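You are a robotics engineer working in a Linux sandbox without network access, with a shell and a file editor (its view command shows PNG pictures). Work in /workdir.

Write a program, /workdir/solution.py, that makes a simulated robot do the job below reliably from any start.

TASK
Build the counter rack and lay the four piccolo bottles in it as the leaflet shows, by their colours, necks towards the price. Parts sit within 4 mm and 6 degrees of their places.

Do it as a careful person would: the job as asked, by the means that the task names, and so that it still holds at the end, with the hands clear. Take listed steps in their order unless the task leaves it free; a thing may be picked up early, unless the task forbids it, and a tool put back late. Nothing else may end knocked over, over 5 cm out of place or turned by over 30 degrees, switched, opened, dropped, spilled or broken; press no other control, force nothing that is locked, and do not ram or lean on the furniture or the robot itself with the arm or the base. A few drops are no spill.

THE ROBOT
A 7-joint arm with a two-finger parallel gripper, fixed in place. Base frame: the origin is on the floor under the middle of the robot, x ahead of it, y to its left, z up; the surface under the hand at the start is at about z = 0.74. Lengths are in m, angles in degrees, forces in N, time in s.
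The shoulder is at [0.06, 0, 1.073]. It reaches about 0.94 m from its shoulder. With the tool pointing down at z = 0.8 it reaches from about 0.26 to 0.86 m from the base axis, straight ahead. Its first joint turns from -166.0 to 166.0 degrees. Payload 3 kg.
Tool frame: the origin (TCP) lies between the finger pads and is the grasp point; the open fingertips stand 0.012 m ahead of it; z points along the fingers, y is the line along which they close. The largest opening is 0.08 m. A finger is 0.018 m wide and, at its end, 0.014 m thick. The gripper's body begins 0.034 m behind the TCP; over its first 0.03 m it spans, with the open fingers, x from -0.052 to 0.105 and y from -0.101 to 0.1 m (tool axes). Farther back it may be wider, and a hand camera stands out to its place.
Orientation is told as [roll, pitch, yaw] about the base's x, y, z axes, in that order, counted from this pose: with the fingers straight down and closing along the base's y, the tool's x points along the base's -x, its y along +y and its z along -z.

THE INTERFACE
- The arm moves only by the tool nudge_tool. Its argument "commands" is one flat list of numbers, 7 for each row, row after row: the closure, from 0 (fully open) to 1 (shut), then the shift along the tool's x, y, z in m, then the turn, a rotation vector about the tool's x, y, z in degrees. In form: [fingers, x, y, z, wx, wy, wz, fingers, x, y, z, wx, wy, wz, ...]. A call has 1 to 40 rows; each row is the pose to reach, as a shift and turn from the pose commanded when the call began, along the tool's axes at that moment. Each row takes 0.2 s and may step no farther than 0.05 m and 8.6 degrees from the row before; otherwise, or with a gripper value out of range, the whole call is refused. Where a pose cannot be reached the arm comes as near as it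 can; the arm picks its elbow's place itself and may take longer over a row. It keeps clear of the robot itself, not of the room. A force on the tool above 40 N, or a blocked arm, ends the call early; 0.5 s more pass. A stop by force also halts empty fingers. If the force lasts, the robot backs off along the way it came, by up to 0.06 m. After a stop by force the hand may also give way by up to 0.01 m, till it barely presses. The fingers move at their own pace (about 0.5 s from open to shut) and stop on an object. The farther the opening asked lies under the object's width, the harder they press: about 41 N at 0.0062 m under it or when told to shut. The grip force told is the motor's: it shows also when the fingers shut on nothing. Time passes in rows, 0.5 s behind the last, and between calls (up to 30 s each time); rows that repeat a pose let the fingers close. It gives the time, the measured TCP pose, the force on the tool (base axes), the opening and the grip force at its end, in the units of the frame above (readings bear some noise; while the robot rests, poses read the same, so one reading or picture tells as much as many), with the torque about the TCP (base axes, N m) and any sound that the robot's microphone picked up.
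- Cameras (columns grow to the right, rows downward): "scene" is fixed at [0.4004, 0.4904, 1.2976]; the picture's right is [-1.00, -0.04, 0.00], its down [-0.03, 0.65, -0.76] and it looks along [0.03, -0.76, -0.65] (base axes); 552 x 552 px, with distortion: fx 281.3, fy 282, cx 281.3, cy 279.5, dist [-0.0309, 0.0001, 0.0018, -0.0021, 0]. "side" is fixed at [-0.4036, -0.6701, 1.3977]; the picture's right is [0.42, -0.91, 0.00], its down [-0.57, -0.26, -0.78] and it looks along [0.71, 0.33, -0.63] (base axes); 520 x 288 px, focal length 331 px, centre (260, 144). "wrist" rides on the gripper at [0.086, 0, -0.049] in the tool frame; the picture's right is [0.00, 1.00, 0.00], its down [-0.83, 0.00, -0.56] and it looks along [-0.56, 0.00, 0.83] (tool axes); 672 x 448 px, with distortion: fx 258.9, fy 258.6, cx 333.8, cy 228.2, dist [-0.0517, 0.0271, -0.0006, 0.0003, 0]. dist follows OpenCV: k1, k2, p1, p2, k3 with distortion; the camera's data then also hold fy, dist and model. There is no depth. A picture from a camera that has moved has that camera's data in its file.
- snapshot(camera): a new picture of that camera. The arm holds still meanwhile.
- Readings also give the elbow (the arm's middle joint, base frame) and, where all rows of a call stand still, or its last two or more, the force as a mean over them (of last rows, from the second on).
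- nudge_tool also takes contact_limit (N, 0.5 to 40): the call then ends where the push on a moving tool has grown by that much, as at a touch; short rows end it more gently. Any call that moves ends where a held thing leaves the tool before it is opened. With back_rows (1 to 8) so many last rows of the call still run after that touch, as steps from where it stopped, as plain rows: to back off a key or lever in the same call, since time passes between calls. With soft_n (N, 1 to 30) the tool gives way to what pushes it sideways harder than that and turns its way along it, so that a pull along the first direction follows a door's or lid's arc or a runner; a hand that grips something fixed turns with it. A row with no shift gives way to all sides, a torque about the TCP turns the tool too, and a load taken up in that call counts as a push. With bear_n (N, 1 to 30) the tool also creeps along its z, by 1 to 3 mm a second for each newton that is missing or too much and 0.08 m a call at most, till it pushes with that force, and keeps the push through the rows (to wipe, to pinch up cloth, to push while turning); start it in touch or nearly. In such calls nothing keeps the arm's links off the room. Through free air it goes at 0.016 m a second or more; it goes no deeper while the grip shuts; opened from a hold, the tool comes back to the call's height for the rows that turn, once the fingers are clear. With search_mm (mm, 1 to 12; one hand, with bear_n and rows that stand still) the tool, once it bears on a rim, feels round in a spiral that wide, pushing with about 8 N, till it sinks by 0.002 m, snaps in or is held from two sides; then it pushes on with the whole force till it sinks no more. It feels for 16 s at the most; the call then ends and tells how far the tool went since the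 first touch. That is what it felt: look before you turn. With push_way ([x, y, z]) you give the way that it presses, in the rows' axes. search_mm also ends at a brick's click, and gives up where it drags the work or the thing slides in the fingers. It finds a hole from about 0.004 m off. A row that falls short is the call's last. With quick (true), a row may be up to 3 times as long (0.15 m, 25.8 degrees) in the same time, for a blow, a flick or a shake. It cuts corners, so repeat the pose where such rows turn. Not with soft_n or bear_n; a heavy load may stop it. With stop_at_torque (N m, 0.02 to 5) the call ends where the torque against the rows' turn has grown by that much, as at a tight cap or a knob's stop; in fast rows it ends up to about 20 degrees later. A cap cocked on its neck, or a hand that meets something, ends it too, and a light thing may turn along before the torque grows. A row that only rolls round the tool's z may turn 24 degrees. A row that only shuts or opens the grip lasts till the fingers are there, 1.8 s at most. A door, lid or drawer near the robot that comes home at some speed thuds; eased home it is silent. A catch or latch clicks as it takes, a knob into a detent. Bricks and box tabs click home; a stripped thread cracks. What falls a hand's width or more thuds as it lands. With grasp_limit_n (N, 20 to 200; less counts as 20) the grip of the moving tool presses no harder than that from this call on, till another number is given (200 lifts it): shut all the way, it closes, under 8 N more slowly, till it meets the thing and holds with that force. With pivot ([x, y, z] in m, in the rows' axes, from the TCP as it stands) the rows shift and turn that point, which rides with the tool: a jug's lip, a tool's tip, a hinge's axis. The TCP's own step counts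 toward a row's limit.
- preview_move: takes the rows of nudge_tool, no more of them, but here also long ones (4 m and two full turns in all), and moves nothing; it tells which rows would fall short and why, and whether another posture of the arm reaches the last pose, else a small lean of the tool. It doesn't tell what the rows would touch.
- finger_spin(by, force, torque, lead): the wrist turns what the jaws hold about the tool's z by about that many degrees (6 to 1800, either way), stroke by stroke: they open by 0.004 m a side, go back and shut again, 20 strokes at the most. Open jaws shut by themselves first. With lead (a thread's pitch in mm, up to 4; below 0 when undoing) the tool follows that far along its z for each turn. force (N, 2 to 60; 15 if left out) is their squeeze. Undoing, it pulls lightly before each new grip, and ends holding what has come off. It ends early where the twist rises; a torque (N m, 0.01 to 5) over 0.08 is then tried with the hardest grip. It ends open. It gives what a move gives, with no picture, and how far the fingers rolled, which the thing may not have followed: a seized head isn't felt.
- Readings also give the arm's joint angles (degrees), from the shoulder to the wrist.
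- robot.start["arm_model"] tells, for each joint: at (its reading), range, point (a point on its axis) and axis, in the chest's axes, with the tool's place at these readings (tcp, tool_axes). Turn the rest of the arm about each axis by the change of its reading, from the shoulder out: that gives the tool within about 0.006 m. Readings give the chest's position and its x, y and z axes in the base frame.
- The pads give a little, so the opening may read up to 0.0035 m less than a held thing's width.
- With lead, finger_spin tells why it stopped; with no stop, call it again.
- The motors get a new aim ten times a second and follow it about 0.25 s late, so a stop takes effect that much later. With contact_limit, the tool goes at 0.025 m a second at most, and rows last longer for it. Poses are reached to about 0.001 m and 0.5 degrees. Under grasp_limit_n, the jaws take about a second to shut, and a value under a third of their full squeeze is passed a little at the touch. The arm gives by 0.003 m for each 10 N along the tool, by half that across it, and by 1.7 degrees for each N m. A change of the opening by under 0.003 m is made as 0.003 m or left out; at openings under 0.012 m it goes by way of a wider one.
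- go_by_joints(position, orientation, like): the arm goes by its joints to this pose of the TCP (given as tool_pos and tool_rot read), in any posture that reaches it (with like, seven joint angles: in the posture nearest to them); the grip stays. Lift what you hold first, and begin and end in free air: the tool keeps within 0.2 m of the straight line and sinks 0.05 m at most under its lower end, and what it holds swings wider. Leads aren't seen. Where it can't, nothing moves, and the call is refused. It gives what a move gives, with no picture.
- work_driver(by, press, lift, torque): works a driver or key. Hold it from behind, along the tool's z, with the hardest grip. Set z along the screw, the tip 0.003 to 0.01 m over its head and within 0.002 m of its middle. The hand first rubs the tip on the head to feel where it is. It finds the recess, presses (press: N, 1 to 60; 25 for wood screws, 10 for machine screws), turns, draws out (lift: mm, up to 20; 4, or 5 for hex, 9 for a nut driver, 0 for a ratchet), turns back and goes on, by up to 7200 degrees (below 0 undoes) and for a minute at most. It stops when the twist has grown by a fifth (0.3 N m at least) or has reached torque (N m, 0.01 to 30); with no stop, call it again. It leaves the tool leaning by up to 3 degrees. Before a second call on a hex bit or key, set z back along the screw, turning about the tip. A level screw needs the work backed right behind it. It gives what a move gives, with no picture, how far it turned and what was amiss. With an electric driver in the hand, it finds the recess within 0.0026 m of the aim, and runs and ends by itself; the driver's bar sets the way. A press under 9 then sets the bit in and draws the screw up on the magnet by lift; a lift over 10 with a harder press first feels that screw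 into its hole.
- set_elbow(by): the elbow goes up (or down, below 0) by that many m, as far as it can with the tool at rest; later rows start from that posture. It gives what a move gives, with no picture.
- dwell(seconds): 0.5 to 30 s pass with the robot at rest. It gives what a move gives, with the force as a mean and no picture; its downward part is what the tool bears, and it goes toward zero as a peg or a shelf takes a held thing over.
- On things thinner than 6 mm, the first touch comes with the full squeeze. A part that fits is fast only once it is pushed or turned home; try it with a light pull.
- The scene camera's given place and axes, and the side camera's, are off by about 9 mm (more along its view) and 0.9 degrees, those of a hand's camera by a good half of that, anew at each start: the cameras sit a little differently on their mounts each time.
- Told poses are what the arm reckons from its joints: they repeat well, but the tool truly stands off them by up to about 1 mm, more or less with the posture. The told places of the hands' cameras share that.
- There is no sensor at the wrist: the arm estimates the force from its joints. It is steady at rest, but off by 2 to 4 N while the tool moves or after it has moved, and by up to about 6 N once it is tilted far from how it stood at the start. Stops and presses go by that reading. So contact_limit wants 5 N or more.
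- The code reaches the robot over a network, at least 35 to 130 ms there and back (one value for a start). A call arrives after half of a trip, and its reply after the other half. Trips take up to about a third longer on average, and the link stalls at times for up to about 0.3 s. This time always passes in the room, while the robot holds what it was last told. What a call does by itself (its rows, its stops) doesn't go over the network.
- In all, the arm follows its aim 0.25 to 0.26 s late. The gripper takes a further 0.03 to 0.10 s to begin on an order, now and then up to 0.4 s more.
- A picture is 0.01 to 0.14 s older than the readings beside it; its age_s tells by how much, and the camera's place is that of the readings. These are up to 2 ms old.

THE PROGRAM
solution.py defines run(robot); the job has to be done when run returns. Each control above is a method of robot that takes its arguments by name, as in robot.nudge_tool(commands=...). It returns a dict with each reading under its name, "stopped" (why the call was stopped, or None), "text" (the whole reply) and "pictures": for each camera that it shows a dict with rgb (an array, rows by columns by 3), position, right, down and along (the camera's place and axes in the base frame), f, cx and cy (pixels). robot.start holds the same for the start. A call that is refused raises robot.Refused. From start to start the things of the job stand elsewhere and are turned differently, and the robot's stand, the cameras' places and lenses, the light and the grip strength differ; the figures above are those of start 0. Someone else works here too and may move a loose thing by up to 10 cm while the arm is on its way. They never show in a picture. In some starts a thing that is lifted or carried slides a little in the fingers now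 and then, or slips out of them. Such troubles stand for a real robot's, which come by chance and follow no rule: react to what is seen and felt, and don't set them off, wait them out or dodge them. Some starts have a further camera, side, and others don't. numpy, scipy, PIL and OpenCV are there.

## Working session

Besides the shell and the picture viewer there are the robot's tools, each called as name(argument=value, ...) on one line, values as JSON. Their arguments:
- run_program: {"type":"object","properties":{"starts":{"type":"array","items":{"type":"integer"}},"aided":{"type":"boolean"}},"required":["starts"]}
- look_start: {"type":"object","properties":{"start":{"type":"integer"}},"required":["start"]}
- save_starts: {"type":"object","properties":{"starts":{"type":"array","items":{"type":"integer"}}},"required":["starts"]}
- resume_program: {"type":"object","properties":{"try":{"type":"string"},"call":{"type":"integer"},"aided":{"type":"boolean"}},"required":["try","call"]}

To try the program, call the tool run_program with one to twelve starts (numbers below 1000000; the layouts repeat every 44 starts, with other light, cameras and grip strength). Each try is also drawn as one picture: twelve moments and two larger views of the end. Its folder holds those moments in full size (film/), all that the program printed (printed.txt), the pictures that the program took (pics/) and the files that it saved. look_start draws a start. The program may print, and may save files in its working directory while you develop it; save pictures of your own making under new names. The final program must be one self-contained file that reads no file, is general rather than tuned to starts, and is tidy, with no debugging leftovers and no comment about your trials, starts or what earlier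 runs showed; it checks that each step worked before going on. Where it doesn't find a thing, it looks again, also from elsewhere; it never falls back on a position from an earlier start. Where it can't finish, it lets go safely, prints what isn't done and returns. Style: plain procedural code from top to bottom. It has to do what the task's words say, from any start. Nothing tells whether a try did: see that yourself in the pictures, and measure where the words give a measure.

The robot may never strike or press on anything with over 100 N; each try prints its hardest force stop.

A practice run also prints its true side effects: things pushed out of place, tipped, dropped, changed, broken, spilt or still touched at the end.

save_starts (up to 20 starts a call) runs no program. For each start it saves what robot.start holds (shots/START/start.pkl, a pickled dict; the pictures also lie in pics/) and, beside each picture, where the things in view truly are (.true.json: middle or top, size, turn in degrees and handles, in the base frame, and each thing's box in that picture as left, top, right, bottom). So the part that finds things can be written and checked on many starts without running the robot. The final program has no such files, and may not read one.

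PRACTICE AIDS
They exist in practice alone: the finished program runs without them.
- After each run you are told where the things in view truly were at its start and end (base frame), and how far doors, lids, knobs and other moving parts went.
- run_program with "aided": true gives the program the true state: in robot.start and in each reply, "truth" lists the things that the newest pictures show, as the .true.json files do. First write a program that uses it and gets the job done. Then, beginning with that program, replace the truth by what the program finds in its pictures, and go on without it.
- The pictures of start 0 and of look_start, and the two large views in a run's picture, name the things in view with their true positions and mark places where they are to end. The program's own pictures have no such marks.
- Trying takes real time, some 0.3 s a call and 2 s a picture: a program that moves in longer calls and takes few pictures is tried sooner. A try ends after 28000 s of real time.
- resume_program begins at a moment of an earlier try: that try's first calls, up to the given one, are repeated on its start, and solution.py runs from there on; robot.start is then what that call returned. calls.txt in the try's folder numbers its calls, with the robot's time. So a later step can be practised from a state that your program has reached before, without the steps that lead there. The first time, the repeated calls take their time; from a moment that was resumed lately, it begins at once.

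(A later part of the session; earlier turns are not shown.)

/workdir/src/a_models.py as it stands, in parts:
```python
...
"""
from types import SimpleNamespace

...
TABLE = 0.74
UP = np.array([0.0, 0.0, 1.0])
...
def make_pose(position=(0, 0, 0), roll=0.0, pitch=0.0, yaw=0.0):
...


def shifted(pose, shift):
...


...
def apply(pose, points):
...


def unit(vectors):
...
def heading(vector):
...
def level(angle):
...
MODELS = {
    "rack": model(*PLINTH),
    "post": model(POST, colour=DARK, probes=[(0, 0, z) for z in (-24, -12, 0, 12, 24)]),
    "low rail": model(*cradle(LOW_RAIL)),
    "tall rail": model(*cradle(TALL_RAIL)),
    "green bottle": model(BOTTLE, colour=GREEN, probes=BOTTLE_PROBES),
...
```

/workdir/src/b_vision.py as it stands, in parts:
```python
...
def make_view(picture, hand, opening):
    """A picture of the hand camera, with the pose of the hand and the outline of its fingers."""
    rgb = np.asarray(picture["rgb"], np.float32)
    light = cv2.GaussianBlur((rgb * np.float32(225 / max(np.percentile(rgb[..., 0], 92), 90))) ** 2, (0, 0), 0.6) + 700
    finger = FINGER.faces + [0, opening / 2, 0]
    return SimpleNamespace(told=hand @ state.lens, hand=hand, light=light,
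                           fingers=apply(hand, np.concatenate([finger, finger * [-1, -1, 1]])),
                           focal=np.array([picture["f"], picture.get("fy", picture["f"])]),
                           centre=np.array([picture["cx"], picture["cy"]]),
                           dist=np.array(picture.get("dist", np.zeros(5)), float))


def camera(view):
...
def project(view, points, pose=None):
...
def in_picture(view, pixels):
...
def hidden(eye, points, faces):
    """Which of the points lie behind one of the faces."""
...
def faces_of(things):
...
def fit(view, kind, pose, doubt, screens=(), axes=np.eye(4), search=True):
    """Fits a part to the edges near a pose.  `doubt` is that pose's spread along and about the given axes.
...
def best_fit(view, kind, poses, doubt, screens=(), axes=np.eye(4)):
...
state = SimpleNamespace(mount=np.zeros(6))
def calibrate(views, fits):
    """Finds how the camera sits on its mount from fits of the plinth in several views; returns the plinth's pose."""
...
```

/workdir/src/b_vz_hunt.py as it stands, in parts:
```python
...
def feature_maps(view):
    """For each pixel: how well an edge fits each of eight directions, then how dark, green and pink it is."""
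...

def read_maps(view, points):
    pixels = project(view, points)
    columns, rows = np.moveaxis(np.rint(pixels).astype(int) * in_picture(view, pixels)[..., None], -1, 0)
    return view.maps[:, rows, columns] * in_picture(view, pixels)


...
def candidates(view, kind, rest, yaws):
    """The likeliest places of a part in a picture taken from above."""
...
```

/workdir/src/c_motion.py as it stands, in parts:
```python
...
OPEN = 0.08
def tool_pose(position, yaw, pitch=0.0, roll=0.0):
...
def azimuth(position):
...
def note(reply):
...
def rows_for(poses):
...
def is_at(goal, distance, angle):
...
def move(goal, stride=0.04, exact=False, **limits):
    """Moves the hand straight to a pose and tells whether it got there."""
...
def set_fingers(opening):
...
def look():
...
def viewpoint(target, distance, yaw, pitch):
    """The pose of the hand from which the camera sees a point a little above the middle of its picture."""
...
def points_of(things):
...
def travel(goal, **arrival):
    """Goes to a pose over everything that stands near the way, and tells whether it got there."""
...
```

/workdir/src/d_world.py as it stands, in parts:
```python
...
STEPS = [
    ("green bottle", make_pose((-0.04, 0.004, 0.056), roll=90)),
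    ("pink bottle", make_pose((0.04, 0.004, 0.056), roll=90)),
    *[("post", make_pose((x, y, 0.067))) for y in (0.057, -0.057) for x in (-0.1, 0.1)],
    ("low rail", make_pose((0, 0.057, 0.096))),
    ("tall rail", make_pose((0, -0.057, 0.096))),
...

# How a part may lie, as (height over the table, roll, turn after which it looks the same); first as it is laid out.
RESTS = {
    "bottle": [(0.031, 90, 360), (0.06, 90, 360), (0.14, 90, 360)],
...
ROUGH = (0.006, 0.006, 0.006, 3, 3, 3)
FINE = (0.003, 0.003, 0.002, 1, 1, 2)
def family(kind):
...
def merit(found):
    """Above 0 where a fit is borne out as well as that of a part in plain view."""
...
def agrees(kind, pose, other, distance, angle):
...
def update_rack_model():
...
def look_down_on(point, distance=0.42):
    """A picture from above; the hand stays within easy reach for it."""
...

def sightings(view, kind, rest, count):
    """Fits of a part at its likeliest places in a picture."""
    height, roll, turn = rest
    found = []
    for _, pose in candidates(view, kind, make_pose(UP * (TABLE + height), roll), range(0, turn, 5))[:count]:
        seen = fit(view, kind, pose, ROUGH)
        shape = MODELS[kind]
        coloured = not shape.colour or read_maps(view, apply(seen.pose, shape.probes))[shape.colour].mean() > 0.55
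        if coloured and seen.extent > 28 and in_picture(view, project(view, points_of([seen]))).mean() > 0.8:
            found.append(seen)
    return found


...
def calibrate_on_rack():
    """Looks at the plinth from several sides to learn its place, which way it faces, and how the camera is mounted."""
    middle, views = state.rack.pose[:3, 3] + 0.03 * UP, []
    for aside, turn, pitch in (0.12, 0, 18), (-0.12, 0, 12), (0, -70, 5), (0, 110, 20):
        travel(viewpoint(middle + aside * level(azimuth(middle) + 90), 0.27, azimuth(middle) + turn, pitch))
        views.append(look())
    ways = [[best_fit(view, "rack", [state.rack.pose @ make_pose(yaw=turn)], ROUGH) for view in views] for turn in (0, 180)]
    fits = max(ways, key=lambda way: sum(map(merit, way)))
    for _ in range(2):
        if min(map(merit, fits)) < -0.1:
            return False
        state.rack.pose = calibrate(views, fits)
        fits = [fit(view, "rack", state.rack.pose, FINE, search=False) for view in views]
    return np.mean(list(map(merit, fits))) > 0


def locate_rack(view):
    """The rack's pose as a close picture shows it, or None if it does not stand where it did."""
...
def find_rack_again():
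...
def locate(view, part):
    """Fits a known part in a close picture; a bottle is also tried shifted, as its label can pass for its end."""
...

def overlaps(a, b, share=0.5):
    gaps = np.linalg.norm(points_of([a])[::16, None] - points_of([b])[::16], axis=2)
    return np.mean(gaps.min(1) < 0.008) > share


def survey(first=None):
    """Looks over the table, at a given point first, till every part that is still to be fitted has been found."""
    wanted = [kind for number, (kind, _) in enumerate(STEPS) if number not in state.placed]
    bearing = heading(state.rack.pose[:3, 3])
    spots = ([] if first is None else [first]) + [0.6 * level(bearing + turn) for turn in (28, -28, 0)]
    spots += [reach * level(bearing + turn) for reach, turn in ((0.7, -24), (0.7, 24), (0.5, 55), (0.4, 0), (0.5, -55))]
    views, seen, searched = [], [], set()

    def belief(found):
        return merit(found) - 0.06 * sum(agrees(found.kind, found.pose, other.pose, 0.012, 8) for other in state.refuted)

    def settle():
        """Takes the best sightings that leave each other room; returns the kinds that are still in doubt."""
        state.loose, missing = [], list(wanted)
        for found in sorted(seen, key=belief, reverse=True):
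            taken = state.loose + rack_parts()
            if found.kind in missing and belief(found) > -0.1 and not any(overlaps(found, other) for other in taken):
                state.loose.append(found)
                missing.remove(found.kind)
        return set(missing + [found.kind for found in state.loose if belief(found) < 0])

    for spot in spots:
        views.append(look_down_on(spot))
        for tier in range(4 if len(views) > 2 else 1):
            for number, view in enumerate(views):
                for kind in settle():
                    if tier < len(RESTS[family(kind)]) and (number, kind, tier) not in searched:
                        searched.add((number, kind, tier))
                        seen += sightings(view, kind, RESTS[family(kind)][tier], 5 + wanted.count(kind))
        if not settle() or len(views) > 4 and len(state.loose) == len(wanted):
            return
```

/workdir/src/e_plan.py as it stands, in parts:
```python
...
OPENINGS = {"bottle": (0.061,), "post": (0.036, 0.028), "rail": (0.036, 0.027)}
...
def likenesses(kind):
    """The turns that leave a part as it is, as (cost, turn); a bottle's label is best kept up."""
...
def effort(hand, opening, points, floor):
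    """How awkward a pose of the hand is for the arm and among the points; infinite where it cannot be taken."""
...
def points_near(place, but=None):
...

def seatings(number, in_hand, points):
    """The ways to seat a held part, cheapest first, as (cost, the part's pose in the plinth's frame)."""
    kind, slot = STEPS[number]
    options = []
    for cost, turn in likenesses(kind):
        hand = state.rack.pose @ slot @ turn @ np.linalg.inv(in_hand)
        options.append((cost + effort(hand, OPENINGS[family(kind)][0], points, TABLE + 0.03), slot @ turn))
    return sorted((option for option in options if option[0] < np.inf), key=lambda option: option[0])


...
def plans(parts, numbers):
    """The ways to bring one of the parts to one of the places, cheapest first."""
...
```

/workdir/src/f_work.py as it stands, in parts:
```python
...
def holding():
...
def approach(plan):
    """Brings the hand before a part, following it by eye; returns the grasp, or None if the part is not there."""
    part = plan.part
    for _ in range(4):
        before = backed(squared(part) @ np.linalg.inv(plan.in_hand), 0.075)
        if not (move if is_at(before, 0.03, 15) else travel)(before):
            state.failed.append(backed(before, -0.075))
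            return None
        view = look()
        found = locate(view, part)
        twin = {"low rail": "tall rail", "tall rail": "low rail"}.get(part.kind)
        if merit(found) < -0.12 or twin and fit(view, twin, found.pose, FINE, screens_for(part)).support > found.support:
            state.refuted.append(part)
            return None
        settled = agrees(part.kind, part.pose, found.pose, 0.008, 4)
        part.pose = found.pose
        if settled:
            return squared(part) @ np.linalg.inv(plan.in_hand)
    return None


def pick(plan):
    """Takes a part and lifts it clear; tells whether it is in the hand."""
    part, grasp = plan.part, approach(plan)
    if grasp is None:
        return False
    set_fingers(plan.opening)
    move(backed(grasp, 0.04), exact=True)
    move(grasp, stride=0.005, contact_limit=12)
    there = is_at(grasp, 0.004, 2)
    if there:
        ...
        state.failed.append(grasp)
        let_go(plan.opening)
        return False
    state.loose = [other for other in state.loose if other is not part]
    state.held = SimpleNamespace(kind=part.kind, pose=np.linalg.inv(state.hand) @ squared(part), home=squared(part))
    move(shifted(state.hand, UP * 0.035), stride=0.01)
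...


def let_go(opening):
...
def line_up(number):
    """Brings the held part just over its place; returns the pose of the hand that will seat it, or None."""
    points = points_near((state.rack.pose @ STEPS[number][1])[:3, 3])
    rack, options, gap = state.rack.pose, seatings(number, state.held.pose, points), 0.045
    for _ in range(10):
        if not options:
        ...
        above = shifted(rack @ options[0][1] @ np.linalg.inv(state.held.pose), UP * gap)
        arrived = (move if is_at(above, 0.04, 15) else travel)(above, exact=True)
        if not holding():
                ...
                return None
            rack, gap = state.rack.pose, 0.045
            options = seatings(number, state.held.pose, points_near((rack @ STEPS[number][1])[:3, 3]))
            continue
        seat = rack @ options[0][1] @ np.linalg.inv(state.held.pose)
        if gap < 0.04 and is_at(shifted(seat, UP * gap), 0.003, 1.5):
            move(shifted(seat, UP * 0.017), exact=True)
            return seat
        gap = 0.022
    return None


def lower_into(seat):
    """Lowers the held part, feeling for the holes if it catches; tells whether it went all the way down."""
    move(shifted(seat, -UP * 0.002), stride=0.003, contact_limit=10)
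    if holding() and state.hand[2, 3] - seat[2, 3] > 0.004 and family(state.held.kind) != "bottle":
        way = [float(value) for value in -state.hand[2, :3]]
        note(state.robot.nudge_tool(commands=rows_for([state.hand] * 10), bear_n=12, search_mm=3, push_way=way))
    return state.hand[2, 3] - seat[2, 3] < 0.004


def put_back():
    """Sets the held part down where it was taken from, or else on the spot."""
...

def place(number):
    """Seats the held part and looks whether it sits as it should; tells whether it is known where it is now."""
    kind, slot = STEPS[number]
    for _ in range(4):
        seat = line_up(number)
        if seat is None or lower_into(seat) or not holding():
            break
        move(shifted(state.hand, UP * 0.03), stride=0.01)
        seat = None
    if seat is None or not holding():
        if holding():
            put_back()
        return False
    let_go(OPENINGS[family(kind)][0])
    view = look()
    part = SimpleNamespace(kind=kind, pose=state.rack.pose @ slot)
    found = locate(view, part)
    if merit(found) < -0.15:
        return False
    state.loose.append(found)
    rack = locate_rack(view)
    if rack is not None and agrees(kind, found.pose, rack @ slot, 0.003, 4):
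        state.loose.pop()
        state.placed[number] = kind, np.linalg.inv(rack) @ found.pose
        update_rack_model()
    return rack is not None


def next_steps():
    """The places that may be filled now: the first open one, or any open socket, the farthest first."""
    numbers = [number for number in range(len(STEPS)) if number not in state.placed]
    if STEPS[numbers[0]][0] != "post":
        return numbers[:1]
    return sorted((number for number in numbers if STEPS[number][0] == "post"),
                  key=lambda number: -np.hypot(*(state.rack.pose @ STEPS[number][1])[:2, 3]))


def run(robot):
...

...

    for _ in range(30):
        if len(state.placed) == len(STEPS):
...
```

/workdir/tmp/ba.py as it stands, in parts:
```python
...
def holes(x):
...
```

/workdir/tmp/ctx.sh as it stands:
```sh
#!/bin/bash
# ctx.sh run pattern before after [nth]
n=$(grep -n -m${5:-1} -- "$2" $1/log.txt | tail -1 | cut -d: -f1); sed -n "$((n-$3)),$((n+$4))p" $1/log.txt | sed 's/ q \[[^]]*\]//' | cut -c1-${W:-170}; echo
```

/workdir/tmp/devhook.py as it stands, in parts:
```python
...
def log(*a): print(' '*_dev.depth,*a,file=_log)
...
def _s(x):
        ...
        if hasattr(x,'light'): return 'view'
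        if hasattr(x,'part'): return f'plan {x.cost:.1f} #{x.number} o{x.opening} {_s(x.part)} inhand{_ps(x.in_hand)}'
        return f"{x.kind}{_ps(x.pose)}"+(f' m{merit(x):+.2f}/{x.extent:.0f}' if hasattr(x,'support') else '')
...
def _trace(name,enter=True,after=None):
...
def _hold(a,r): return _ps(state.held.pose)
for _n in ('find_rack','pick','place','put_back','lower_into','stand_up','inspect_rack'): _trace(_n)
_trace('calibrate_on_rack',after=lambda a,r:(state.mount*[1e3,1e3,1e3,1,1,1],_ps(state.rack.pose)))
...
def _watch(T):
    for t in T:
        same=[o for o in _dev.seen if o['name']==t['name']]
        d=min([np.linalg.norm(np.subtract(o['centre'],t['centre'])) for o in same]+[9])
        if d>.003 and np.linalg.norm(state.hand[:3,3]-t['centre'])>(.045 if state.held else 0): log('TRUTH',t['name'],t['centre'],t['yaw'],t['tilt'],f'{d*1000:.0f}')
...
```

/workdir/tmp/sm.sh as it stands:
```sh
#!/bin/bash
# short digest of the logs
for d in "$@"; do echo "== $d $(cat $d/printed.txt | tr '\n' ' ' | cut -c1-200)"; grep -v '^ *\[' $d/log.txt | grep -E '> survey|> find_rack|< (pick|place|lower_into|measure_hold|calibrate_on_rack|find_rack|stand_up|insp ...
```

View /workdir/tmp/a.png

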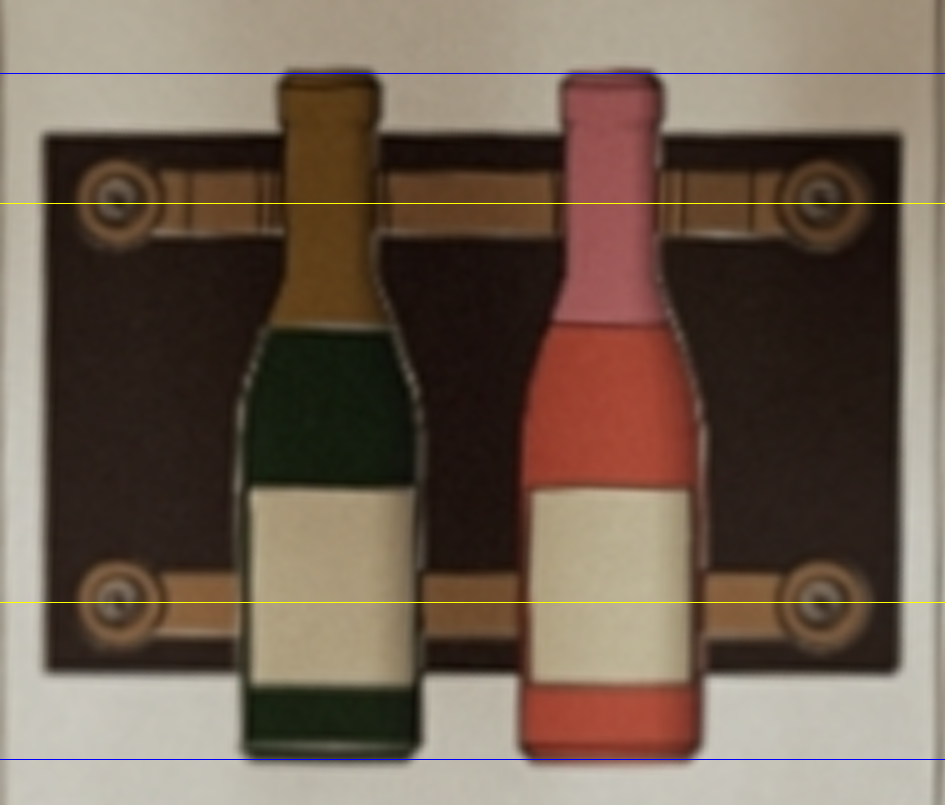

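```bash
cd /workdir && cat > tmp/sub.py <<'EOF'
def sub(f,a,b):
    f='/workdir/'+f; s=open(f).read(); assert s.count(a)==1,(f,a,s.count(a)); open(f,'w').write(s.replace(a,b))
def subf(f,name,new):
    """replace a whole top-level function"""
    import re
    f='/workdir/'+f; s=open(f).read()
    m=re.search(r'^def '+name+r'\(.*?(?=^\S|\Z)',s[0:],re.S|re.M) 
    i=s.index('def '+name+'(') if s.startswith('def '+name+'(') else s.index('\ndef '+name+'(')+1
    m=re.search(r'\n\n\n(?=\S)',s[i:]); j=i+m.start()+1 if m else len(s)
    open(f,'w').write(s[:i]+new.strip('\n')+'\n'+s[j:])
EOF
cd tmp && python - <<'EOF'
from sub import *
subf('src/d_world.py','sightings','''
def in_plain_view(view, part):
    """Whether most of a part lies inside the picture and is not hidden by the rack."""
    points = points_of([part])[::8]
    if in_picture(view, project(view, points)).mean() < 0.8:
        return False
    return part.kind == "rack" or hidden(camera(view)[:3, 3], points, *faces_of([state.rack])).mean() < 0.4


def sightings(view, kind, rest, count):
    """Fits of a part at its likeliest places in a picture."""
    height, roll, turn = rest
    shape, found = MODELS[kind], []
    poses = (pose for _, pose in candidates(view, kind, make_pose(UP * (TABLE + height), roll), range(0, turn, 5)))
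    for pose in islice((pose for pose in poses if in_plain_view(view, SimpleNamespace(kind=kind, pose=pose))), count):
        seen = fit(view, kind, pose, ROUGH)
        coloured = not shape.colour or read_maps(view, apply(seen.pose, shape.probes))[shape.colour].mean() > 0.55
        if coloured and seen.extent > 28 and in_plain_view(view, seen):
            found.append(seen)
    return found
''')
sub('src/a_models.py','from types import','from itertools import islice\nfrom types import')
sub('src/d_world.py','''    for _ in range(2):
        if min(map(merit, fits)) < -0.1:
            return False
        state.rack.pose = calibrate(views, fits)
        fits = [fit(view, "rack", state.rack.pose, FINE, search=False) for view in views]
    return np.mean(list(map(merit, fits))) > 0
''','''    for _ in range(3):
        good = [(view, found) for view, found in zip(views, fits) if merit(found) > -0.1]
        if len(good) < 2:
            return False
        state.rack.pose = calibrate(*zip(*good))
        fits = [best_fit(view, "rack", [state.rack.pose], FINE) for view in views]
    return len(good) == len(views) and np.mean(list(map(merit, fits))) > 0
''')
sub('src/d_world.py','''    views, seen, searched = [], [], set()
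''','''    views, seen, known, searched = [], [], list(state.loose), set()
''')
sub('src/d_world.py','for found in sorted(seen, key=belief, reverse=True):','for found in sorted(seen + known, key=belief, reverse=True):')
sub('src/d_world.py','''        views.append(look_down_on(spot))
''','''        views.append(look_down_on(spot))
        seen += [best_fit(views[-1], part.kind, [part.pose], ROUGH) for part in known if in_plain_view(views[-1], part)]
        known = [part for part in known if not in_plain_view(views[-1], part)]
''')
sub('src/d_world.py','''def overlaps(''','''def forget(part):
    state.loose = [other for other in state.loose if other is not part]


def overlaps(''')
open('/workdir/src/d_world.py','a').write('''

def check_place(number, views):
    """Notes whether the part of a step sits in its place; one that lies beside its place is noted as loose."""
    kind, slot = STEPS[number]
    state.placed.pop(number, None)
    update_rack_model()
    state.loose = [part for part in state.loose if not agrees(kind, part.pose, state.rack.pose @ slot, 0.012, 10)]
    beside = []
    for view in views:
        found = locate(view, SimpleNamespace(kind=kind, pose=state.rack.pose @ slot))
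        if merit(found) < -0.15 or found.extent < 25 or not shows_colour(view, found):
            continue
        state.loose.append(found)
        rack = locate_rack(view)
        forget(found)
        if rack is not None and agrees(kind, found.pose, rack @ slot, 0.003, 4):
            state.placed[number] = kind, np.linalg.inv(rack) @ found.pose
            update_rack_model()
            return True
        beside = [found]
    state.loose += beside
    return False


def next_steps():
    """The places that may be filled now: the first open one, or any open socket, the farthest first."""
    numbers = [number for number in range(len(STEPS)) if number not in state.placed]
    if not numbers or STEPS[numbers[0]][0] != "post":
        return numbers[:1]
    return sorted((number for number in numbers if STEPS[number][0] == "post"),
                  key=lambda number: -np.hypot(*(state.rack.pose @ STEPS[number][1])[:2, 3]))


def inspect_rack():
    """Looks at the rack from two sides and checks every part on it that the hand could still take off."""
    for _ in range(2):
        middle, views = state.rack.pose[:3, 3] + 0.08 * UP, []
        for aside in 0.07, -0.07:
            travel(viewpoint(middle + aside * level(azimuth(middle) + 90), 0.24, azimuth(middle), 12))
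            views.append(look())
        if any(locate_rack(view) is not None for view in views):
            uncovered = [number for number in state.placed if not set(COVERED_BY[number]) & set(state.placed)]
            for number in uncovered + next_steps():
                check_place(number, views)
            return True
        if not find_rack_again():
            break
    return False
''')
sub('src/d_world.py','''
# How a part may lie''','''COVERED_BY = [(6, 7), (6, 7), (6,), (6,), (7,), (7,), (8, 9), (8, 9), (), ()]

# How a part may lie''')
sub('src/d_world.py','''    shape, found = MODELS[kind], []
''','''    found = []
''')
sub('src/d_world.py','''        coloured = not shape.colour or read_maps(view, apply(seen.pose, shape.probes))[shape.colour].mean() > 0.55
        if coloured and seen.extent > 28 and in_plain_view(view, seen):''','''        if seen.extent > 28 and in_plain_view(view, seen) and shows_colour(view, seen):''')
sub('src/d_world.py','''def sightings(''','''def shows_colour(view, part):
    shape = MODELS[part.kind]
    if not shape.colour:
        return True
    probes = apply(part.pose, shape.probes)
    return read_maps(view, probes)[shape.colour].sum() > 0.5 * in_picture(view, project(view, probes)).sum()


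def sightings(''')
sub('src/d_world.py','''    view = look()
    view.maps = feature_maps(view)
    return view
''','''    return look()
''')
sub('src/b_vz_hunt.py','''def read_maps(view, points):
''','''def read_maps(view, points):
    if view.maps is None:
        view.maps = feature_maps(view)
''')
sub('src/b_vision.py','hand=hand, light=light,','hand=hand, light=light, maps=None,')

f='src/f_work.py'
sub(f,'''            state.refuted.append(part)
''','''            state.refuted.append(part)
            forget(part)
''')
sub(f,'    state.loose = [other for other in state.loose if other is not part]\n','    forget(part)\n')
sub(f,'''    points = points_near((state.rack.pose @ STEPS[number][1])[:3, 3])
    rack, options, gap = state.rack.pose, seatings(number, state.held.pose, points), 0.045
''','''    kind, slot = STEPS[number]
    high = max(points_of([state.rack])[:, 2].max() - apply(state.rack.pose @ slot, MODELS[kind].points)[:, 2].min(), 0.03) + 0.015
    rack, options, gap = state.rack.pose, seatings(number, state.held.pose), high
''')
sub(f,'''            rack, gap = state.rack.pose, 0.045
            options = seatings(number, state.held.pose, points_near((rack @ STEPS[number][1])[:3, 3]))
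''','''            rack, options, gap = state.rack.pose, seatings(number, state.held.pose), high
''')
sub(f,'arrived = (move if is_at(above, 0.04, 15) else travel)(above, exact=True)','arrived = travel(above) if gap == high else move(above, exact=True, stride=0.02)')
sub(f,'''        if gap < 0.04 and is_at(shifted(seat, UP * gap), 0.003, 1.5):
            move(shifted(seat, UP * 0.017), exact=True)
            return seat
        gap = 0.022
''','''        if gap < high and is_at(shifted(seat, UP * gap), 0.003, 1.5):
            move(shifted(seat, UP * 0.017), exact=True)
            return seat
        gap = 0.022 if is_at(shifted(seat, UP * gap), 0.012, 6) else gap
''')
sub('src/e_plan.py','''def seatings(number, in_hand, points):''','''def seatings(number, in_hand, points=None):''')
sub('src/e_plan.py','''    options = []
    for cost, turn in likenesses(kind):''','''    points = points_near((state.rack.pose @ slot)[:3, 3]) if points is None else points
    options = []
    for cost, turn in likenesses(kind):''')
subf(f,'lower_into','''
def lower_into(seat):
    """Lowers the held part; if it catches, pushes lightly, then feels for the holes.  Tells whether it went down."""
    move(shifted(seat, -UP * 0.002), stride=0.003, contact_limit=10)
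    for search in {}, {"search_mm": 3}:
        if holding() and state.hand[2, 3] - seat[2, 3] > 0.004 and family(state.held.kind) != "bottle":
            way = [float(value) for value in -state.hand[2, :3]]
            note(state.robot.nudge_tool(commands=rows_for([state.hand] * 10), bear_n=12, push_way=way, **search))
    return state.hand[2, 3] - seat[2, 3] < 0.004
''')
subf(f,'place','''
def place(number):
    """Seats the held part, and tells whether it then sits as it should."""
    for _ in range(4):
        seat = line_up(number)
        if seat is None:
            break
        if lower_into(seat) and holding():
            let_go(OPENINGS[family(state.held.kind)][0])
            return check_place(number, [look()])
        if not holding():
            break
        move(shifted(state.hand, UP * 0.03), stride=0.01)
    if holding():
        put_back()
    return False


def roll_over(rail):
    """Tips a fallen rail a quarter turn towards its base: a fingertip presses on its upper edge and draws it over."""
    options = fingertip_places(rail)
    if not options:
        return
    plan = options[0]
    touch = approach(plan)
    if touch is None:
        return
    set_fingers(0)
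    move(shifted(touch, UP * 0.012), exact=True)
    if not move(shifted(touch, -UP * 0.006), stride=0.002, contact_limit=6) and is_at(touch, 0.005, 2):
        arc = [shifted(state.hand, plan.way * np.sin(angle) * plan.height + UP * ((np.cos(angle) - 1) * plan.height - 0.0015))
               for angle in np.radians(np.arange(0, 66, 5))]
        note(state.robot.nudge_tool(commands=rows_for(arc)))
    forget(rail)
''')
subf(f,'next_steps','@@')
sub(f,'@@\n\n\n','')
i=open('/workdir/'+f).read().index('    for _ in range(30):')
s=open('/workdir/'+f).read()[:i]
open('/workdir/'+f,'w').write(s+'''    setbacks = 0
    while setbacks < 25 and (next_steps() or inspect_rack() and next_steps()):
        numbers = next_steps()
        parts = [part for part in state.loose if part.kind == STEPS[numbers[0]][0]]
        options = plans(parts, numbers)
        if options and pick(options[0]) and place(options[0].number):
            continue
        setbacks += 1
        if parts and not options and family(parts[0].kind) == "rail" and parts[0].pose[2, 2] < 0.8:
            roll_over(parts[0])
        spot = state.hand[:3, 3]
        move(shifted(state.hand, UP * max(0.95 - spot[2], 0)))
        set_fingers(OPEN)
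        if np.linalg.norm((spot - state.rack.pose[:3, 3])[:2]) < 0.22:
            inspect_rack()
        if next_steps():
            survey(spot)

    move(shifted(state.hand, UP * max(1.05 - state.hand[2, 3], 0)))
    for number, (kind, _) in enumerate(STEPS):
        if number not in state.placed:
            print(f"Not done: step {number + 1}, a {kind}.")
''')
open('/workdir/src/e_plan.py','a').write('''

def fingertip_places(rail):
    """The ways to set the shut fingers on the edge of a fallen rail that is to tip over, cheapest first."""
    own, points = points_of([rail]), points_near(rail.pose[:3, 3], rail)
    across, options = unit(np.cross(UP, rail.pose[:3, 0])), []
    for way in across, -across:
        if way @ rail.pose[:3, 2] > 0.3:
            continue
        for along in 0, -0.04, 0.04, -0.066, 0.066:
            section = own[abs(MODELS[rail.kind].points[:, 0] - along) < 0.006]
            edge = section[np.argmax(section @ (way + UP))]
            edge += rail.pose[:3, 0] * (along - (edge - rail.pose[:3, 3]) @ rail.pose[:3, 0])
            height = edge[2] - own[:, 2].min()
            for side in 0, 180:
                hand = tool_pose(edge + 0.005 * way + 0.012 * UP, heading(way) + side)
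                cost = effort(hand, 0, points, TABLE) + effort(shifted(hand, (way - UP / 2) * height), 0, points, TABLE)
                options.append(SimpleNamespace(cost=cost + 20 * abs(along), part=rail, way=way, height=height,
                                               in_hand=np.linalg.inv(hand) @ rail.pose))
    return sorted((option for option in options if option.cost < np.inf), key=lambda option: option.cost)
''')
sub('tmp/devhook.py',"'stand_up','inspect_rack'): _trace(_n)","'roll_over','inspect_rack','check_place'): _trace(_n)")
sub('tmp/devhook.py',"if hasattr(x,'part'): return","if hasattr(x,'number'): return")
sub('tmp/devhook.py',"    for t in T:\n        same","    for t in T:\n        if not any(k in t['name'] for k in('rack','cradle','piccolo','parts board','leaflet')): continue\n        same")
EOF
cat > drop.py <<'EOF'


_rng=np.random.default_rng(SEED); _dropped=set(); _pick=pick
def pick(plan):
    ok=_pick(plan)
    if ok and plan.number in DROP and plan.number not in _dropped:
        _dropped.add(plan.number); fam=family(state.held.kind)
        to=(state.rack.pose[:3,3]-state.hand[:3,3])*[1,1,0]
        up=_rng.uniform(*UPS); share=_rng.uniform(*SHARE)
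        move(shifted(state.hand,UP*up))
        if share>0.15: travel(shifted(state.hand,to*share))
        else: move(shifted(state.hand,to*share+np.r_[_rng.normal(size=2)*.006,0]))
        if fam=='rail': move(state.hand@make_pose(roll=_rng.choice([-1,1])*_rng.uniform(*ROLL)))
        log('DROP',plan.number,round(up,3),round(share,2))
        set_fingers(OPEN); set_fingers(0); state.held=None
        return False
    return ok
EOF
cat > cfg.py <<'EOF'

SEED=int(time.time()*1000)%100000 if (time:=__import__('time')) else 0
DROP={2,3,4,5,6,7}; UPS=(.03,.06); SHARE=(0,.1); ROLL=(40,60)
EOF
cd ..; sed -i 's/stand_up/roll_over/g' tmp/sm.sh; ./build.sh tmp/devhook.py tmp/cfg.py tmp/drop.py
```

```text
1189 solution.py
```

run_program(starts=[55,56,57], aided=true)

```text
start 55: the program ran to its end; ended at 1028 s after 478 calls; force stops 1, the hardest at 45 N; side effects: none; picture: runs/013_start55/film.png
truly, at the start (base frame, m): rack plinth middle [0.364, 0.344, 0.767], turned -3.0 degrees; rack post middle [0.619, 0.243, 0.798], turned -36.0 degrees; rack post middle [0.668, 0.208, 0.798], turned -36.0 degrees; rack post middle [0.716, 0.172, 0.798], turned -36.0 degrees; rack post middle [0.765, 0.137, 0.798], turned -36.0 degrees; low cradle rail middle [0.611, 0.092, 0.762], turned -42.0 degrees; tall cradle rail middle [0.586, 0.045, 0.768], turned -36.0 degrees; piccolo bottle middle [0.11, 0.577, 0.775], turned 56.0 degrees; piccolo bottle middle [0.068, 0.516, 0.775], turned 56.0 degrees; piccolo bottle middle [0.151, 0.638, 0.775], turned 56.0 degrees; piccolo bottle middle [0.193, 0.699, 0.775], turned 56.0 degrees; parts board middle [0.131, 0.605, 0.747], turned -34.0 degrees
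truly, at the end (base frame, m): rack plinth middle [0.364, 0.344, 0.767], turned -3.0 degrees; rack post middle [0.662, 0.236, 0.766], turned -121.0 degrees; rack post middle [0.467, 0.395, 0.807], turned -29.0 degrees; rack post middle [0.46, 0.282, 0.807], turned -24.0 degrees; rack post middle [0.973, 0.347, 0.75], turned 35.0 degrees; low cradle rail middle [0.611, 0.092, 0.762], turned -42.0 degrees; tall cradle rail middle [0.586, 0.045, 0.768], turned -36.0 degrees; piccolo bottle middle [0.324, 0.35, 0.796], turned -3.0 degrees; piccolo bottle middle [0.404, 0.347, 0.796], turned -3.0 degrees; piccolo bottle middle [0.151, 0.638, 0.775], turned 56.0 degrees; piccolo bottle middle [0.193, 0.699, 0.775], turned 56.0 degrees; parts board middle [0.633, 0.109, 0.754], turned -36.0 degrees; leaflet middle [0.632, 0.571, 0.873], turned -44.0 degrees
Not done: step 3, a post.
Not done: step 5, a post.
Not done: step 7, a low rail.
Not done: step 8, a tall rail.
Not done: step 9, a pink bottle.
Not done: step 10, a green bottle.
placed 4 pics 163 cpu 361 err 0 1 99 1 99 1 99 99 80 80

start 56: the program ran to its end; ended at 1119 s after 535 calls; force stops 2, the hardest at 58 N; side effects: none; picture: runs/013_start56/film.png
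truly, at the start (base frame, m): rack plinth middle [0.303, 0.403, 0.767], turned -97.0 degrees; rack post middle [0.58, 0.321, 0.798], turned -55.0 degrees; rack post middle [0.614, 0.272, 0.798], turned -55.0 degrees; rack post middle [0.648, 0.222, 0.798], turned -55.0 degrees; rack post middle [0.683, 0.173, 0.798], turned -55.0 degrees; low cradle rail middle [0.557, 0.195, 0.762], turned -55.0 degrees; tall cradle rail middle [0.484, 0.144, 0.768], turned -55.0 degrees; piccolo bottle middle [0.061, 0.631, 0.775], turned 36.0 degrees; piccolo bottle middle [0.001, 0.588, 0.775], turned 36.0 degrees; piccolo bottle middle [0.122, 0.674, 0.775], turned 36.0 degrees; piccolo bottle middle [0.182, 0.717, 0.775], turned 36.0 degrees; parts board middle [0.549, 0.19, 0.754], turned -55.0 degrees
truly, at the end (base frame, m): rack plinth middle [0.303, 0.403, 0.767], turned -97.0 degrees; rack post middle [0.628, 0.393, 0.757], turned -23.0 degrees; rack post middle [0.373, 0.495, 0.807], turned -30.0 degrees; rack post middle [0.719, 0.258, 0.758], turned 149.0 degrees; rack post middle [0.259, 0.509, 0.807], turned -3.0 degrees; low cradle rail middle [0.557, 0.195, 0.762], turned -55.0 degrees; tall cradle rail middle [0.484, 0.144, 0.768], turned -55.0 degrees; piccolo bottle middle [0.061, 0.631, 0.775], turned 36.0 degrees; piccolo bottle middle [0.001, 0.588, 0.775], turned 36.0 degrees; piccolo bottle middle [0.302, 0.363, 0.796], turned -97.0 degrees; piccolo bottle middle [0.311, 0.442, 0.796], turned -97.0 degrees; parts board middle [0.549, 0.19, 0.754], turned -55.0 degrees
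Not done: step 4, a post.
Not done: step 6, a post.
Not done: step 7, a low rail.
Not done: step 8, a tall rail.
Not done: step 9, a pink bottle.
Not done: step 10, a green bottle.
placed 4 pics 177 cpu 383 err 1 0 1 99 0 99 99 99 80 80

start 57: the program ran to its end; ended at 1012 s after 492 calls; force stops 0; side effects: none; picture: runs/013_start57/film.png
truly, at the start (base frame, m): rack plinth middle [0.369, 0.439, 0.767], turned 141.0 degrees; rack post middle [0.6, 0.342, 0.798], turned -48.0 degrees; rack post middle [0.64, 0.297, 0.798], turned -48.0 degrees; rack post middle [0.68, 0.253, 0.798], turned -48.0 degrees; rack post middle [0.72, 0.208, 0.798], turned -48.0 degrees; low cradle rail middle [0.593, 0.215, 0.762], turned -48.0 degrees; tall cradle rail middle [0.526, 0.155, 0.768], turned -48.0 degrees; piccolo bottle middle [0.141, 0.647, 0.775], turned 44.0 degrees; piccolo bottle middle [0.088, 0.596, 0.775], turned 44.0 degrees; piccolo bottle middle [0.195, 0.698, 0.775], turned 44.0 degrees; piccolo bottle middle [0.248, 0.749, 0.775], turned 44.0 degrees; parts board middle [0.168, 0.67, 0.747], turned -46.0 degrees
truly, at the end (base frame, m): rack plinth middle [0.369, 0.439, 0.767], turned 141.0 degrees; rack post middle [0.563, 0.417, 0.753], turned 66.0 degrees; rack post middle [0.483, 0.42, 0.807], turned -8.0 degrees; rack post middle [0.587, 0.253, 0.759], turned 42.0 degrees; rack post middle [0.327, 0.547, 0.807], turned -14.0 degrees; low cradle rail middle [0.593, 0.215, 0.762], turned -48.0 degrees; tall cradle rail middle [0.526, 0.155, 0.768], turned -48.0 degrees; piccolo bottle middle [0.399, 0.411, 0.796], turned 141.0 degrees; piccolo bottle middle [0.335, 0.46, 0.796], turned 141.0 degrees; piccolo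 bottle middle [0.195, 0.698, 0.775], turned 44.0 degrees; piccolo bottle middle [0.248, 0.749, 0.775], turned 44.0 degrees; parts board middle [0.586, 0.208, 0.754], turned -48.0 degrees; leaflet middle [0.694, 0.631, 0.873], turned -42.0 degrees
Not done: step 3, a post.
Not done: step 4, a post.
Not done: step 7, a low rail.
Not done: step 8, a tall rail.
Not done: step 9, a pink bottle.
Not done: step 10, a green bottle.
placed 4 pics 169 cpu 358 err 1 1 99 99 1 1 99 99 80 80
```

```bash
cd /workdir && for s in 55 56 57; do echo == $s; grep -E 'DROP|> pick|< pick|< place|< survey|^      post|TRUTH rack post|plans \[\]|STOP.*(above|block)|put_back' runs/013_start$s/log.txt | sed 's/ q \[[^]]*\]//' | cut -c1-135 | sed -n '8,48p' | grep -v 'pick True'; done
```

```text
== 55
 < place True cpu0.7 
 > pick plan 5.6 #1 o0.061 pink bottle(67.8 514.9 774.3 | 89.6 -0.0 56.0) m+0.14/103 inhand(20.0 0.0 0.0 | -90.0 0.0 -90.0)
 < place True cpu0.7 
 > pick plan 2.6 #3 o0.036 post(618.8 243.2 800.7 | -0.2 0.2 0.0) m+0.16/46 inhand(-0.0 0.0 17.0 | -180.0 0.0 -90.0)
 DROP 3 0.037 0.04
  TRUTH rack post [0.662, 0.235, 0.766] -122.0 105 42
 < survey None cpu2.4 
      post(762.9 138.0 803.1 | -0.3 -0.2 -0.0) m+0.18/47
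      post(716.0 172.4 800.1 | -0.1 0.1 -0.0) m+0.17/46
      post(667.4 207.5 800.5 | -0.2 -0.4 0.0) m+0.10/46
      post(663.0 235.3 756.0 | 90.3 -0.0 79.9) m+0.01/49
 > pick plan 3.2 #3 o0.036 post(667.4 207.5 800.5 | -0.2 -0.4 0.0) m+0.10/46 inhand(0.0 -0.0 17.0 | -180.0 0.0 -90.0)
  TRUTH rack post [0.467, 0.395, 0.807] -29.0 0 22
 < place True cpu0.7 
 > pick plan 3.5 #5 o0.036 post(762.9 138.0 803.1 | -0.3 -0.2 -0.0) m+0.18/47 inhand(-0.0 -0.0 17.0 | -180.0 0.0 -75.0)
 DROP 5 0.046 0.07
  TRUTH rack post [0.973, 0.347, 0.75] 35.0 90 299
 < survey None cpu14.8 
      post(716.2 172.6 799.1 | -0.2 0.2 -0.0) m+0.16/43
      post(662.5 236.3 756.2 | 90.2 -0.1 79.2) m-0.00/49
      post(659.0 232.0 779.4 | 89.9 -0.0 75.5) m-0.05/49
 > pick plan 2.9 #5 o0.036 post(716.2 172.6 799.1 | -0.2 0.2 -0.0) m+0.16/43 inhand(-0.0 0.0 17.0 | -180.0 0.0 -75.0)
  TRUTH rack post [0.46, 0.282, 0.807] -24.0 0 21
 < place True cpu1.0 
 > pick plan 15.9 #2 o0.036 post(659.0 232.0 779.4 | 89.9 -0.0 75.5) m-0.05/49 inhand(-12.6 0.0 13.4 | -66.0 0.0 90.0)
 < pick False cpu0.1 
 < survey None cpu14.5 
      post(662.6 236.7 756.6 | 90.2 -0.1 79.0) m+0.02/49
      post(624.1 540.8 755.3 | 90.4 0.0 89.5) m-0.08/46
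 > pick plan 14.1 #2 o0.036 post(624.1 540.8 755.3 | 90.4 0.0 89.5) m-0.08/46 inhand(-12.8 0.0 13.1 | -66.0 0.0 90.0)
 < pick False cpu0.0 
 < survey None cpu13.6 
      post(662.7 236.4 756.2 | 90.2 -0.1 79.1) m+0.01/49
      post(888.7 315.0 826.2 | 90.8 -0.1 39.7) m-0.07/51
 > pick plan 15.5 #2 o0.036 post(662.7 236.4 756.2 | 90.2 -0.1 79.1) m+0.01/49 inhand(-12.6 0.0 13.4 | -114.0 0.0 -90.0)
 < pick False cpu0.1 
== 56
 < place False cpu0.5 
 < survey None cpu0.3 
      post(612.8 271.6 799.5 | -0.1 -0.4 0.0) m+0.22/62
      post(578.7 320.6 799.6 | -0.1 -0.1 0.0) m+0.19/55
      post(683.0 172.4 798.4 | 0.1 0.1 -0.0) m+0.17/45
      post(647.7 222.1 798.5 | -0.3 -0.2 -0.0) m+0.16/70
 > pick plan 8.8 #1 o0.061 pink bottle(120.6 675.4 772.4 | 90.0 0.1 35.8) m+0.23/93 inhand(20.0 0.0 0.0 | -90.0 8.0 -90.0)
 < place True cpu0.8 
 > pick plan 2.9 #2 o0.036 post(578.7 320.6 799.6 | -0.1 -0.1 0.0) m+0.19/55 inhand(0.0 0.0 17.0 | -180.0 0.0 -60.0)
 DROP 2 0.03 0.01
  TRUTH rack post [0.628, 0.393, 0.757] -24.0 105 96
 < survey None cpu14.5 
      post(682.5 173.6 799.5 | 0.1 -0.0 -0.0) m+0.21/50
      post(648.5 222.2 799.6 | -0.1 0.1 0.0) m+0.20/45
      post(613.8 271.1 801.0 | -0.4 -0.2 -0.0) m+0.18/45
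      post(631.0 396.6 754.6 | 90.4 0.0 149.5) m-0.02/46
 > pick plan 3.6 #2 o0.036 post(613.8 271.1 801.0 | -0.4 -0.2 -0.0) m+0.18/45 inhand(0.0 -0.0 17.0 | -180.0 0.0 -75.0)
  TRUTH rack post [0.373, 0.495, 0.807] -30.0 0 22
 < place True cpu0.7 
 > pick plan 5.2 #4 o0.036 post(648.5 222.2 799.6 | -0.1 0.1 0.0) m+0.20/45 inhand(-0.0 0.0 17.0 | -180.0 0.0 -105.0)
 DROP 4 0.052 0.0
  TRUTH rack post [0.719, 0.258, 0.758] 149.0 107 89
 < survey None cpu14.7 
      post(682.6 172.7 798.0 | 0.1 0.1 -0.0) m+0.19/49
      post(630.6 397.1 754.5 | 91.4 0.1 147.2) m-0.00/49
      post(722.8 261.7 756.8 | 90.0 -0.0 144.3) m-0.00/47
 > pick plan 5.5 #4 o0.036 post(682.6 172.7 798.0 | 0.1 0.1 -0.0) m+0.19/49 inhand(0.0 0.0 17.0 | -180.0 0.0 -75.0)
  TRUTH rack post [0.259, 0.509, 0.807] -3.0 0 22
 < place True cpu0.8 
 > pick plan 13.2 #3 o0.036 post(630.6 397.1 754.5 | 91.4 0.1 147.2) m-0.00/49 inhand(-13.3 0.0 12.4 | -66.0 0.0 90.0)
 < pick False cpu0.1 
 < survey None cpu14.2 
      post(626.9 391.6 778.3 | 90.3 -0.1 149.8) m-0.02/50
      post(718.5 256.3 756.2 | 91.2 -0.0 147.4) m-0.03/49
 > pick plan 13.3 #3 o0.036 post(626.9 391.6 778.3 | 90.3 -0.1 149.8) m-0.02/50 inhand(-12.8 0.0 13.2 | -66.0 0.0 90.0)
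 < pick False cpu0.1 
== 57
 < place True cpu0.8 
 > pick plan 6.1 #1 o0.061 pink bottle(87.3 596.2 773.9 | 89.7 0.0 43.4) m+0.16/90 inhand(20.0 -0.0 0.0 | -90.0 0.0 -90.0)
 < place True cpu1.1 
 > pick plan 1.8 #4 o0.036 post(599.7 342.9 800.2 | -0.2 -0.1 0.0) m+0.17/43 inhand(0.0 0.0 17.0 | -180.0 0.0 -105.0)
 DROP 4 0.055 0.07
  TRUTH rack post [0.563, 0.417, 0.753] 66.0 97 95
 < survey None cpu2.4 
      post(639.8 298.2 800.2 | -0.2 -0.0 0.0) m+0.17/44
      post(721.1 208.5 798.9 | -0.2 -0.1 -0.0) m+0.17/47
      post(680.3 253.4 800.1 | 0.0 -0.2 0.0) m+0.14/45
      post(562.3 417.4 755.6 | 90.0 0.1 34.7) m+0.07/47
 > pick plan 2.3 #4 o0.036 post(639.8 298.2 800.2 | -0.2 -0.0 0.0) m+0.17/44 inhand(0.0 0.0 17.0 | -180.0 0.0 -105.0)
  TRUTH rack post [0.483, 0.42, 0.807] -8.0 0 22
 < place True cpu0.8 
 > pick plan 4.9 #5 o0.036 post(680.3 253.4 800.1 | 0.0 -0.2 0.0) m+0.14/45 inhand(0.0 -0.0 17.0 | -180.0 0.0 -75.0)
 DROP 5 0.035 0.02
  TRUTH rack post [0.587, 0.253, 0.759] 42.0 90 79
 < survey None cpu14.2 
      post(720.9 208.6 799.0 | -0.0 0.0 -0.0) m+0.10/43
      post(562.9 416.6 756.0 | 89.1 0.0 33.5) m+0.01/49
      post(588.8 252.4 757.1 | 89.4 -0.1 43.0) m-0.00/54
 > pick plan 5.3 #5 o0.036 post(720.9 208.6 799.0 | -0.0 0.0 -0.0) m+0.10/43 inhand(0.0 -0.0 17.0 | -180.0 0.0 -75.0)
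  TRUTH rack post [0.327, 0.547, 0.807] -14.0 0 21
 < place True cpu0.9 
 < plans []  
 < survey None cpu13.8 
      post(563.1 416.0 756.1 | 89.3 0.0 33.2) m-0.01/48
      post(574.7 263.9 780.4 | 91.6 -0.1 43.0) m-0.02/57
 > pick plan 15.2 #2 o0.036 post(574.7 263.9 780.4 | 91.6 -0.1 43.0) m-0.02/57 inhand(7.8 -0.0 16.5 | -45.0 0.0 -90.0)
 < pick False cpu0.1 
 < survey None cpu12.7 
      post(562.8 417.4 755.8 | 89.8 -0.0 35.3) m+0.02/46
      post(711.8 425.6 777.0 | 90.7 0.0 44.0) m-0.02/28
 > pick plan 14.1 #2 o0.036 post(711.8 425.6 777.0 | 90.7 0.0 44.0) m-0.02/28 inhand(7.2 0.0 16.9 | -45.0 -0.0 -90.0)
 < pick False cpu0.1 
 < survey None cpu12.8 
```

```bash
cd /workdir && export W=200; tmp/ctx.sh runs/013_start55 '> pick plan 15.5' 0 12 | grep -v TRUTH; tmp/ctx.sh runs/013_start56 '> pick plan 13.2' 0 12| grep -v TRUTH;  tmp/ctx.sh runs/013_start57 '> pick plan 15.2' 0 8| grep -v TRUTH; grep -h -B3 'STOP.*over\|STOP.*40' runs/013_start5[56]/log.txt | sed 's/ q \[[^]]*\]//' | cut -c1-200 | head -20; tmp/ctx.sh runs/013_start56 '< place False' 12 0| grep -v TRUTH
```

```text
 > pick plan 15.5 #2 o0.036 post(662.7 236.4 756.2 | 90.2 -0.1 79.1) m+0.01/49 inhand(-12.6 0.0 13.4 | -114.0 0.0 -90.0)
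  [216] t 350.9 22  [0.7099, 0.2264, 0.855] [0.2, -23.9, 169.0] F [1.0, -0.5, -0.2] w 0.0797  
  [217] t 351.9 2  [0.7093, 0.2275, 0.8319] [0.1, -24.4, 169.4] F [1.3, -0.6, -0.6] w 0.0797  
  [218] pic 57
  < best_fit post(662.3 235.4 757.4 | 90.2 -0.1 81.0) m-0.19/104  
 < pick False cpu0.1 
 [219] t 353.5 4  [0.7098, 0.2274, 0.9507] [0.0, -24.3, 169.4] F [-0.5, -0.2, -0.1] w 0.0797  
 [220] t 354.7 3  [0.7097, 0.2274, 0.95] [0.1, -24.4, 169.4] F [0.2, 0.7, -0.4] w 0.0797  
 > survey [0.71 0.23 0.83]
  [221] t 356.4 5  [0.7092, 0.228, 1.0834] [0.0, -24.3, 169.4] F [0.8, -0.6, -1.5] w 0.0797  
  [222] t 361.5 22  [0.672, 0.2151, 1.083] [-0.1, 18.0, 24.3] F [1.0, -0.6, -0.1] w 0.0797  
  [223] t 362.5 2  [0.671, 0.2156, 1.0831] [0.1, 20.2, 18.1] F [-0.6, -1.1, 0.2] w 0.0797  
  [224] pic 58

 > pick plan 13.2 #3 o0.036 post(630.6 397.1 754.5 | 91.4 0.1 147.2) m-0.00/49 inhand(-13.3 0.0 12.4 | -66.0 0.0 90.0)
  [197] t 299.3 2  [0.2598, 0.5096, 0.9257] [0.5, 0.5, 82.7] F [0.4, -0.4, -0.3] w 0.0801  
  [198] t 302.9 11  [0.6049, 0.3582, 0.9256] [-0.1, -22.7, 57.1] F [2.7, -1.2, 1.3] w 0.0801  
  [199] t 304.2 4  [0.6057, 0.3591, 0.8301] [0.0, -22.5, 57.2] F [0.8, -1.6, 0.3] w 0.0801  
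  [200] pic 51
  < best_fit post(630.2 397.0 754.7 | 91.5 0.1 147.2) m-0.28/104  
 < pick False cpu0.1 
 [201] t 305.6 4  [0.6059, 0.3589, 0.9502] [0.0, -22.5, 57.2] F [1.1, -1.8, -1.3] w 0.0801  
 [202] t 306.8 3  [0.6059, 0.3589, 0.9499] [0.0, -22.5, 57.2] F [1.0, -1.7, -1.3] w 0.0801  
 > survey [0.61 0.36 0.83]
  [203] t 308.4 5  [0.6058, 0.3584, 1.0836] [0.0, -22.5, 57.2] F [0.7, -0.7, -0.3] w 0.0801  
  [204] t 310.5 8  [0.6056, 0.3562, 1.0837] [0.2, 20.1, 30.4] F [0.7, -0.7, -1.6] w 0.0801  
  [205] pic 52

 > pick plan 15.2 #2 o0.036 post(574.7 263.9 780.4 | 91.6 -0.1 43.0) m-0.02/57 inhand(7.8 -0.0 16.5 | -45.0 0.0 -90.0)
  [209] t 316.2 16  [0.5282, 0.3141, 0.925] [0.2, 43.5, 133.3] F [0.4, -1.5, 2.7] w 0.0799  
  [210] t 317.6 4  [0.5282, 0.3133, 0.8412] [-0.2, 43.3, 132.8] F [-0.5, -1.9, 1.4] w 0.0799  
  [211] pic 55
  < best_fit post(574.6 264.0 781.9 | 91.6 -0.1 42.9) m-0.24/116  
 < pick False cpu0.1 
 [212] t 319.1 4  [0.528, 0.3138, 0.9504] [-0.2, 43.3, 132.8] F [0.0, -1.5, 2.1] w 0.0799  
 [213] t 320.3 3  [0.5279, 0.314, 0.95] [-0.2, 43.3, 132.8] F [0.1, -1.5, 2.2] w 0.0799  
 > inspect_rack

 < plans [plan 17.4 #5 o0.036 post(474.8 678.2 780.4 | 89.9 -0.0 79.9) m-0.06/47 inhand(-12.6 0.0 13.4 | -66.0 0.0 90.0), plan 18.4 #5 o0.028 post(474.8 678.2 780.4 | 89.9 -0.0 79.9) m-0.06/47 inhand(
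 > pick plan 17.4 #5 o0.036 post(474.8 678.2 780.4 | 89.9 -0.0 79.9) m-0.06/47 inhand(-12.6 0.0 13.4 | -66.0 0.0 90.0)
  [452] t 907.8 12  [0.4287, 0.6862, 0.9256] [0.0, -24.0, -10.2] F [0.9, -1.2, 0.6] w 0.0801  
  [453] t 908.9 3  [0.4303, 0.6907, 0.8875] [3.5, -24.6, -11.7] F [-0.5, -1.6, 4.7] w 0.0798 STOP stopped in row 3: the force on the tool passed its limit at 40 N (the readings are from after the stop
  < line_up (331.4 439.9 794.5 | -179.6 -0.8 172.9)  
  > lower_into (331.4 439.9 794.5 | -179.6 -0.8 172.9)
   [40] t 65.4 8 {'contact_limit': 10} [0.331, 0.4399, 0.7956] [-0.8, 0.5, -7.2] F [1.7, -2.3, 2.8] w 0.0515  
  < lower_into True cpu0.0 
  [41] t 67.2 3  [0.3307, 0.4399, 0.7957] [-0.8, 0.4, -7.1] F [1.9, -0.5, -1.4] w 0.0616  
  [42] t 68.8 5  [0.3321, 0.4408, 0.8673] [-0.6, 0.9, -7.1] F [0.2, -0.7, -1.2] w 0.0616  
  [43] t 70.1 3  [0.3321, 0.4409, 0.8674] [-0.6, 0.9, -7.1] F [0.1, -0.7, -1.2] w 0.0796  
  [44] pic 13
  > check_place 0 [view]
   < best_fit green bottle(310.7 442.8 796.0 | 89.6 0.0 -97.2) m+0.27/170  
  < check_place False cpu0.1 
 < place False cpu0.5 
```

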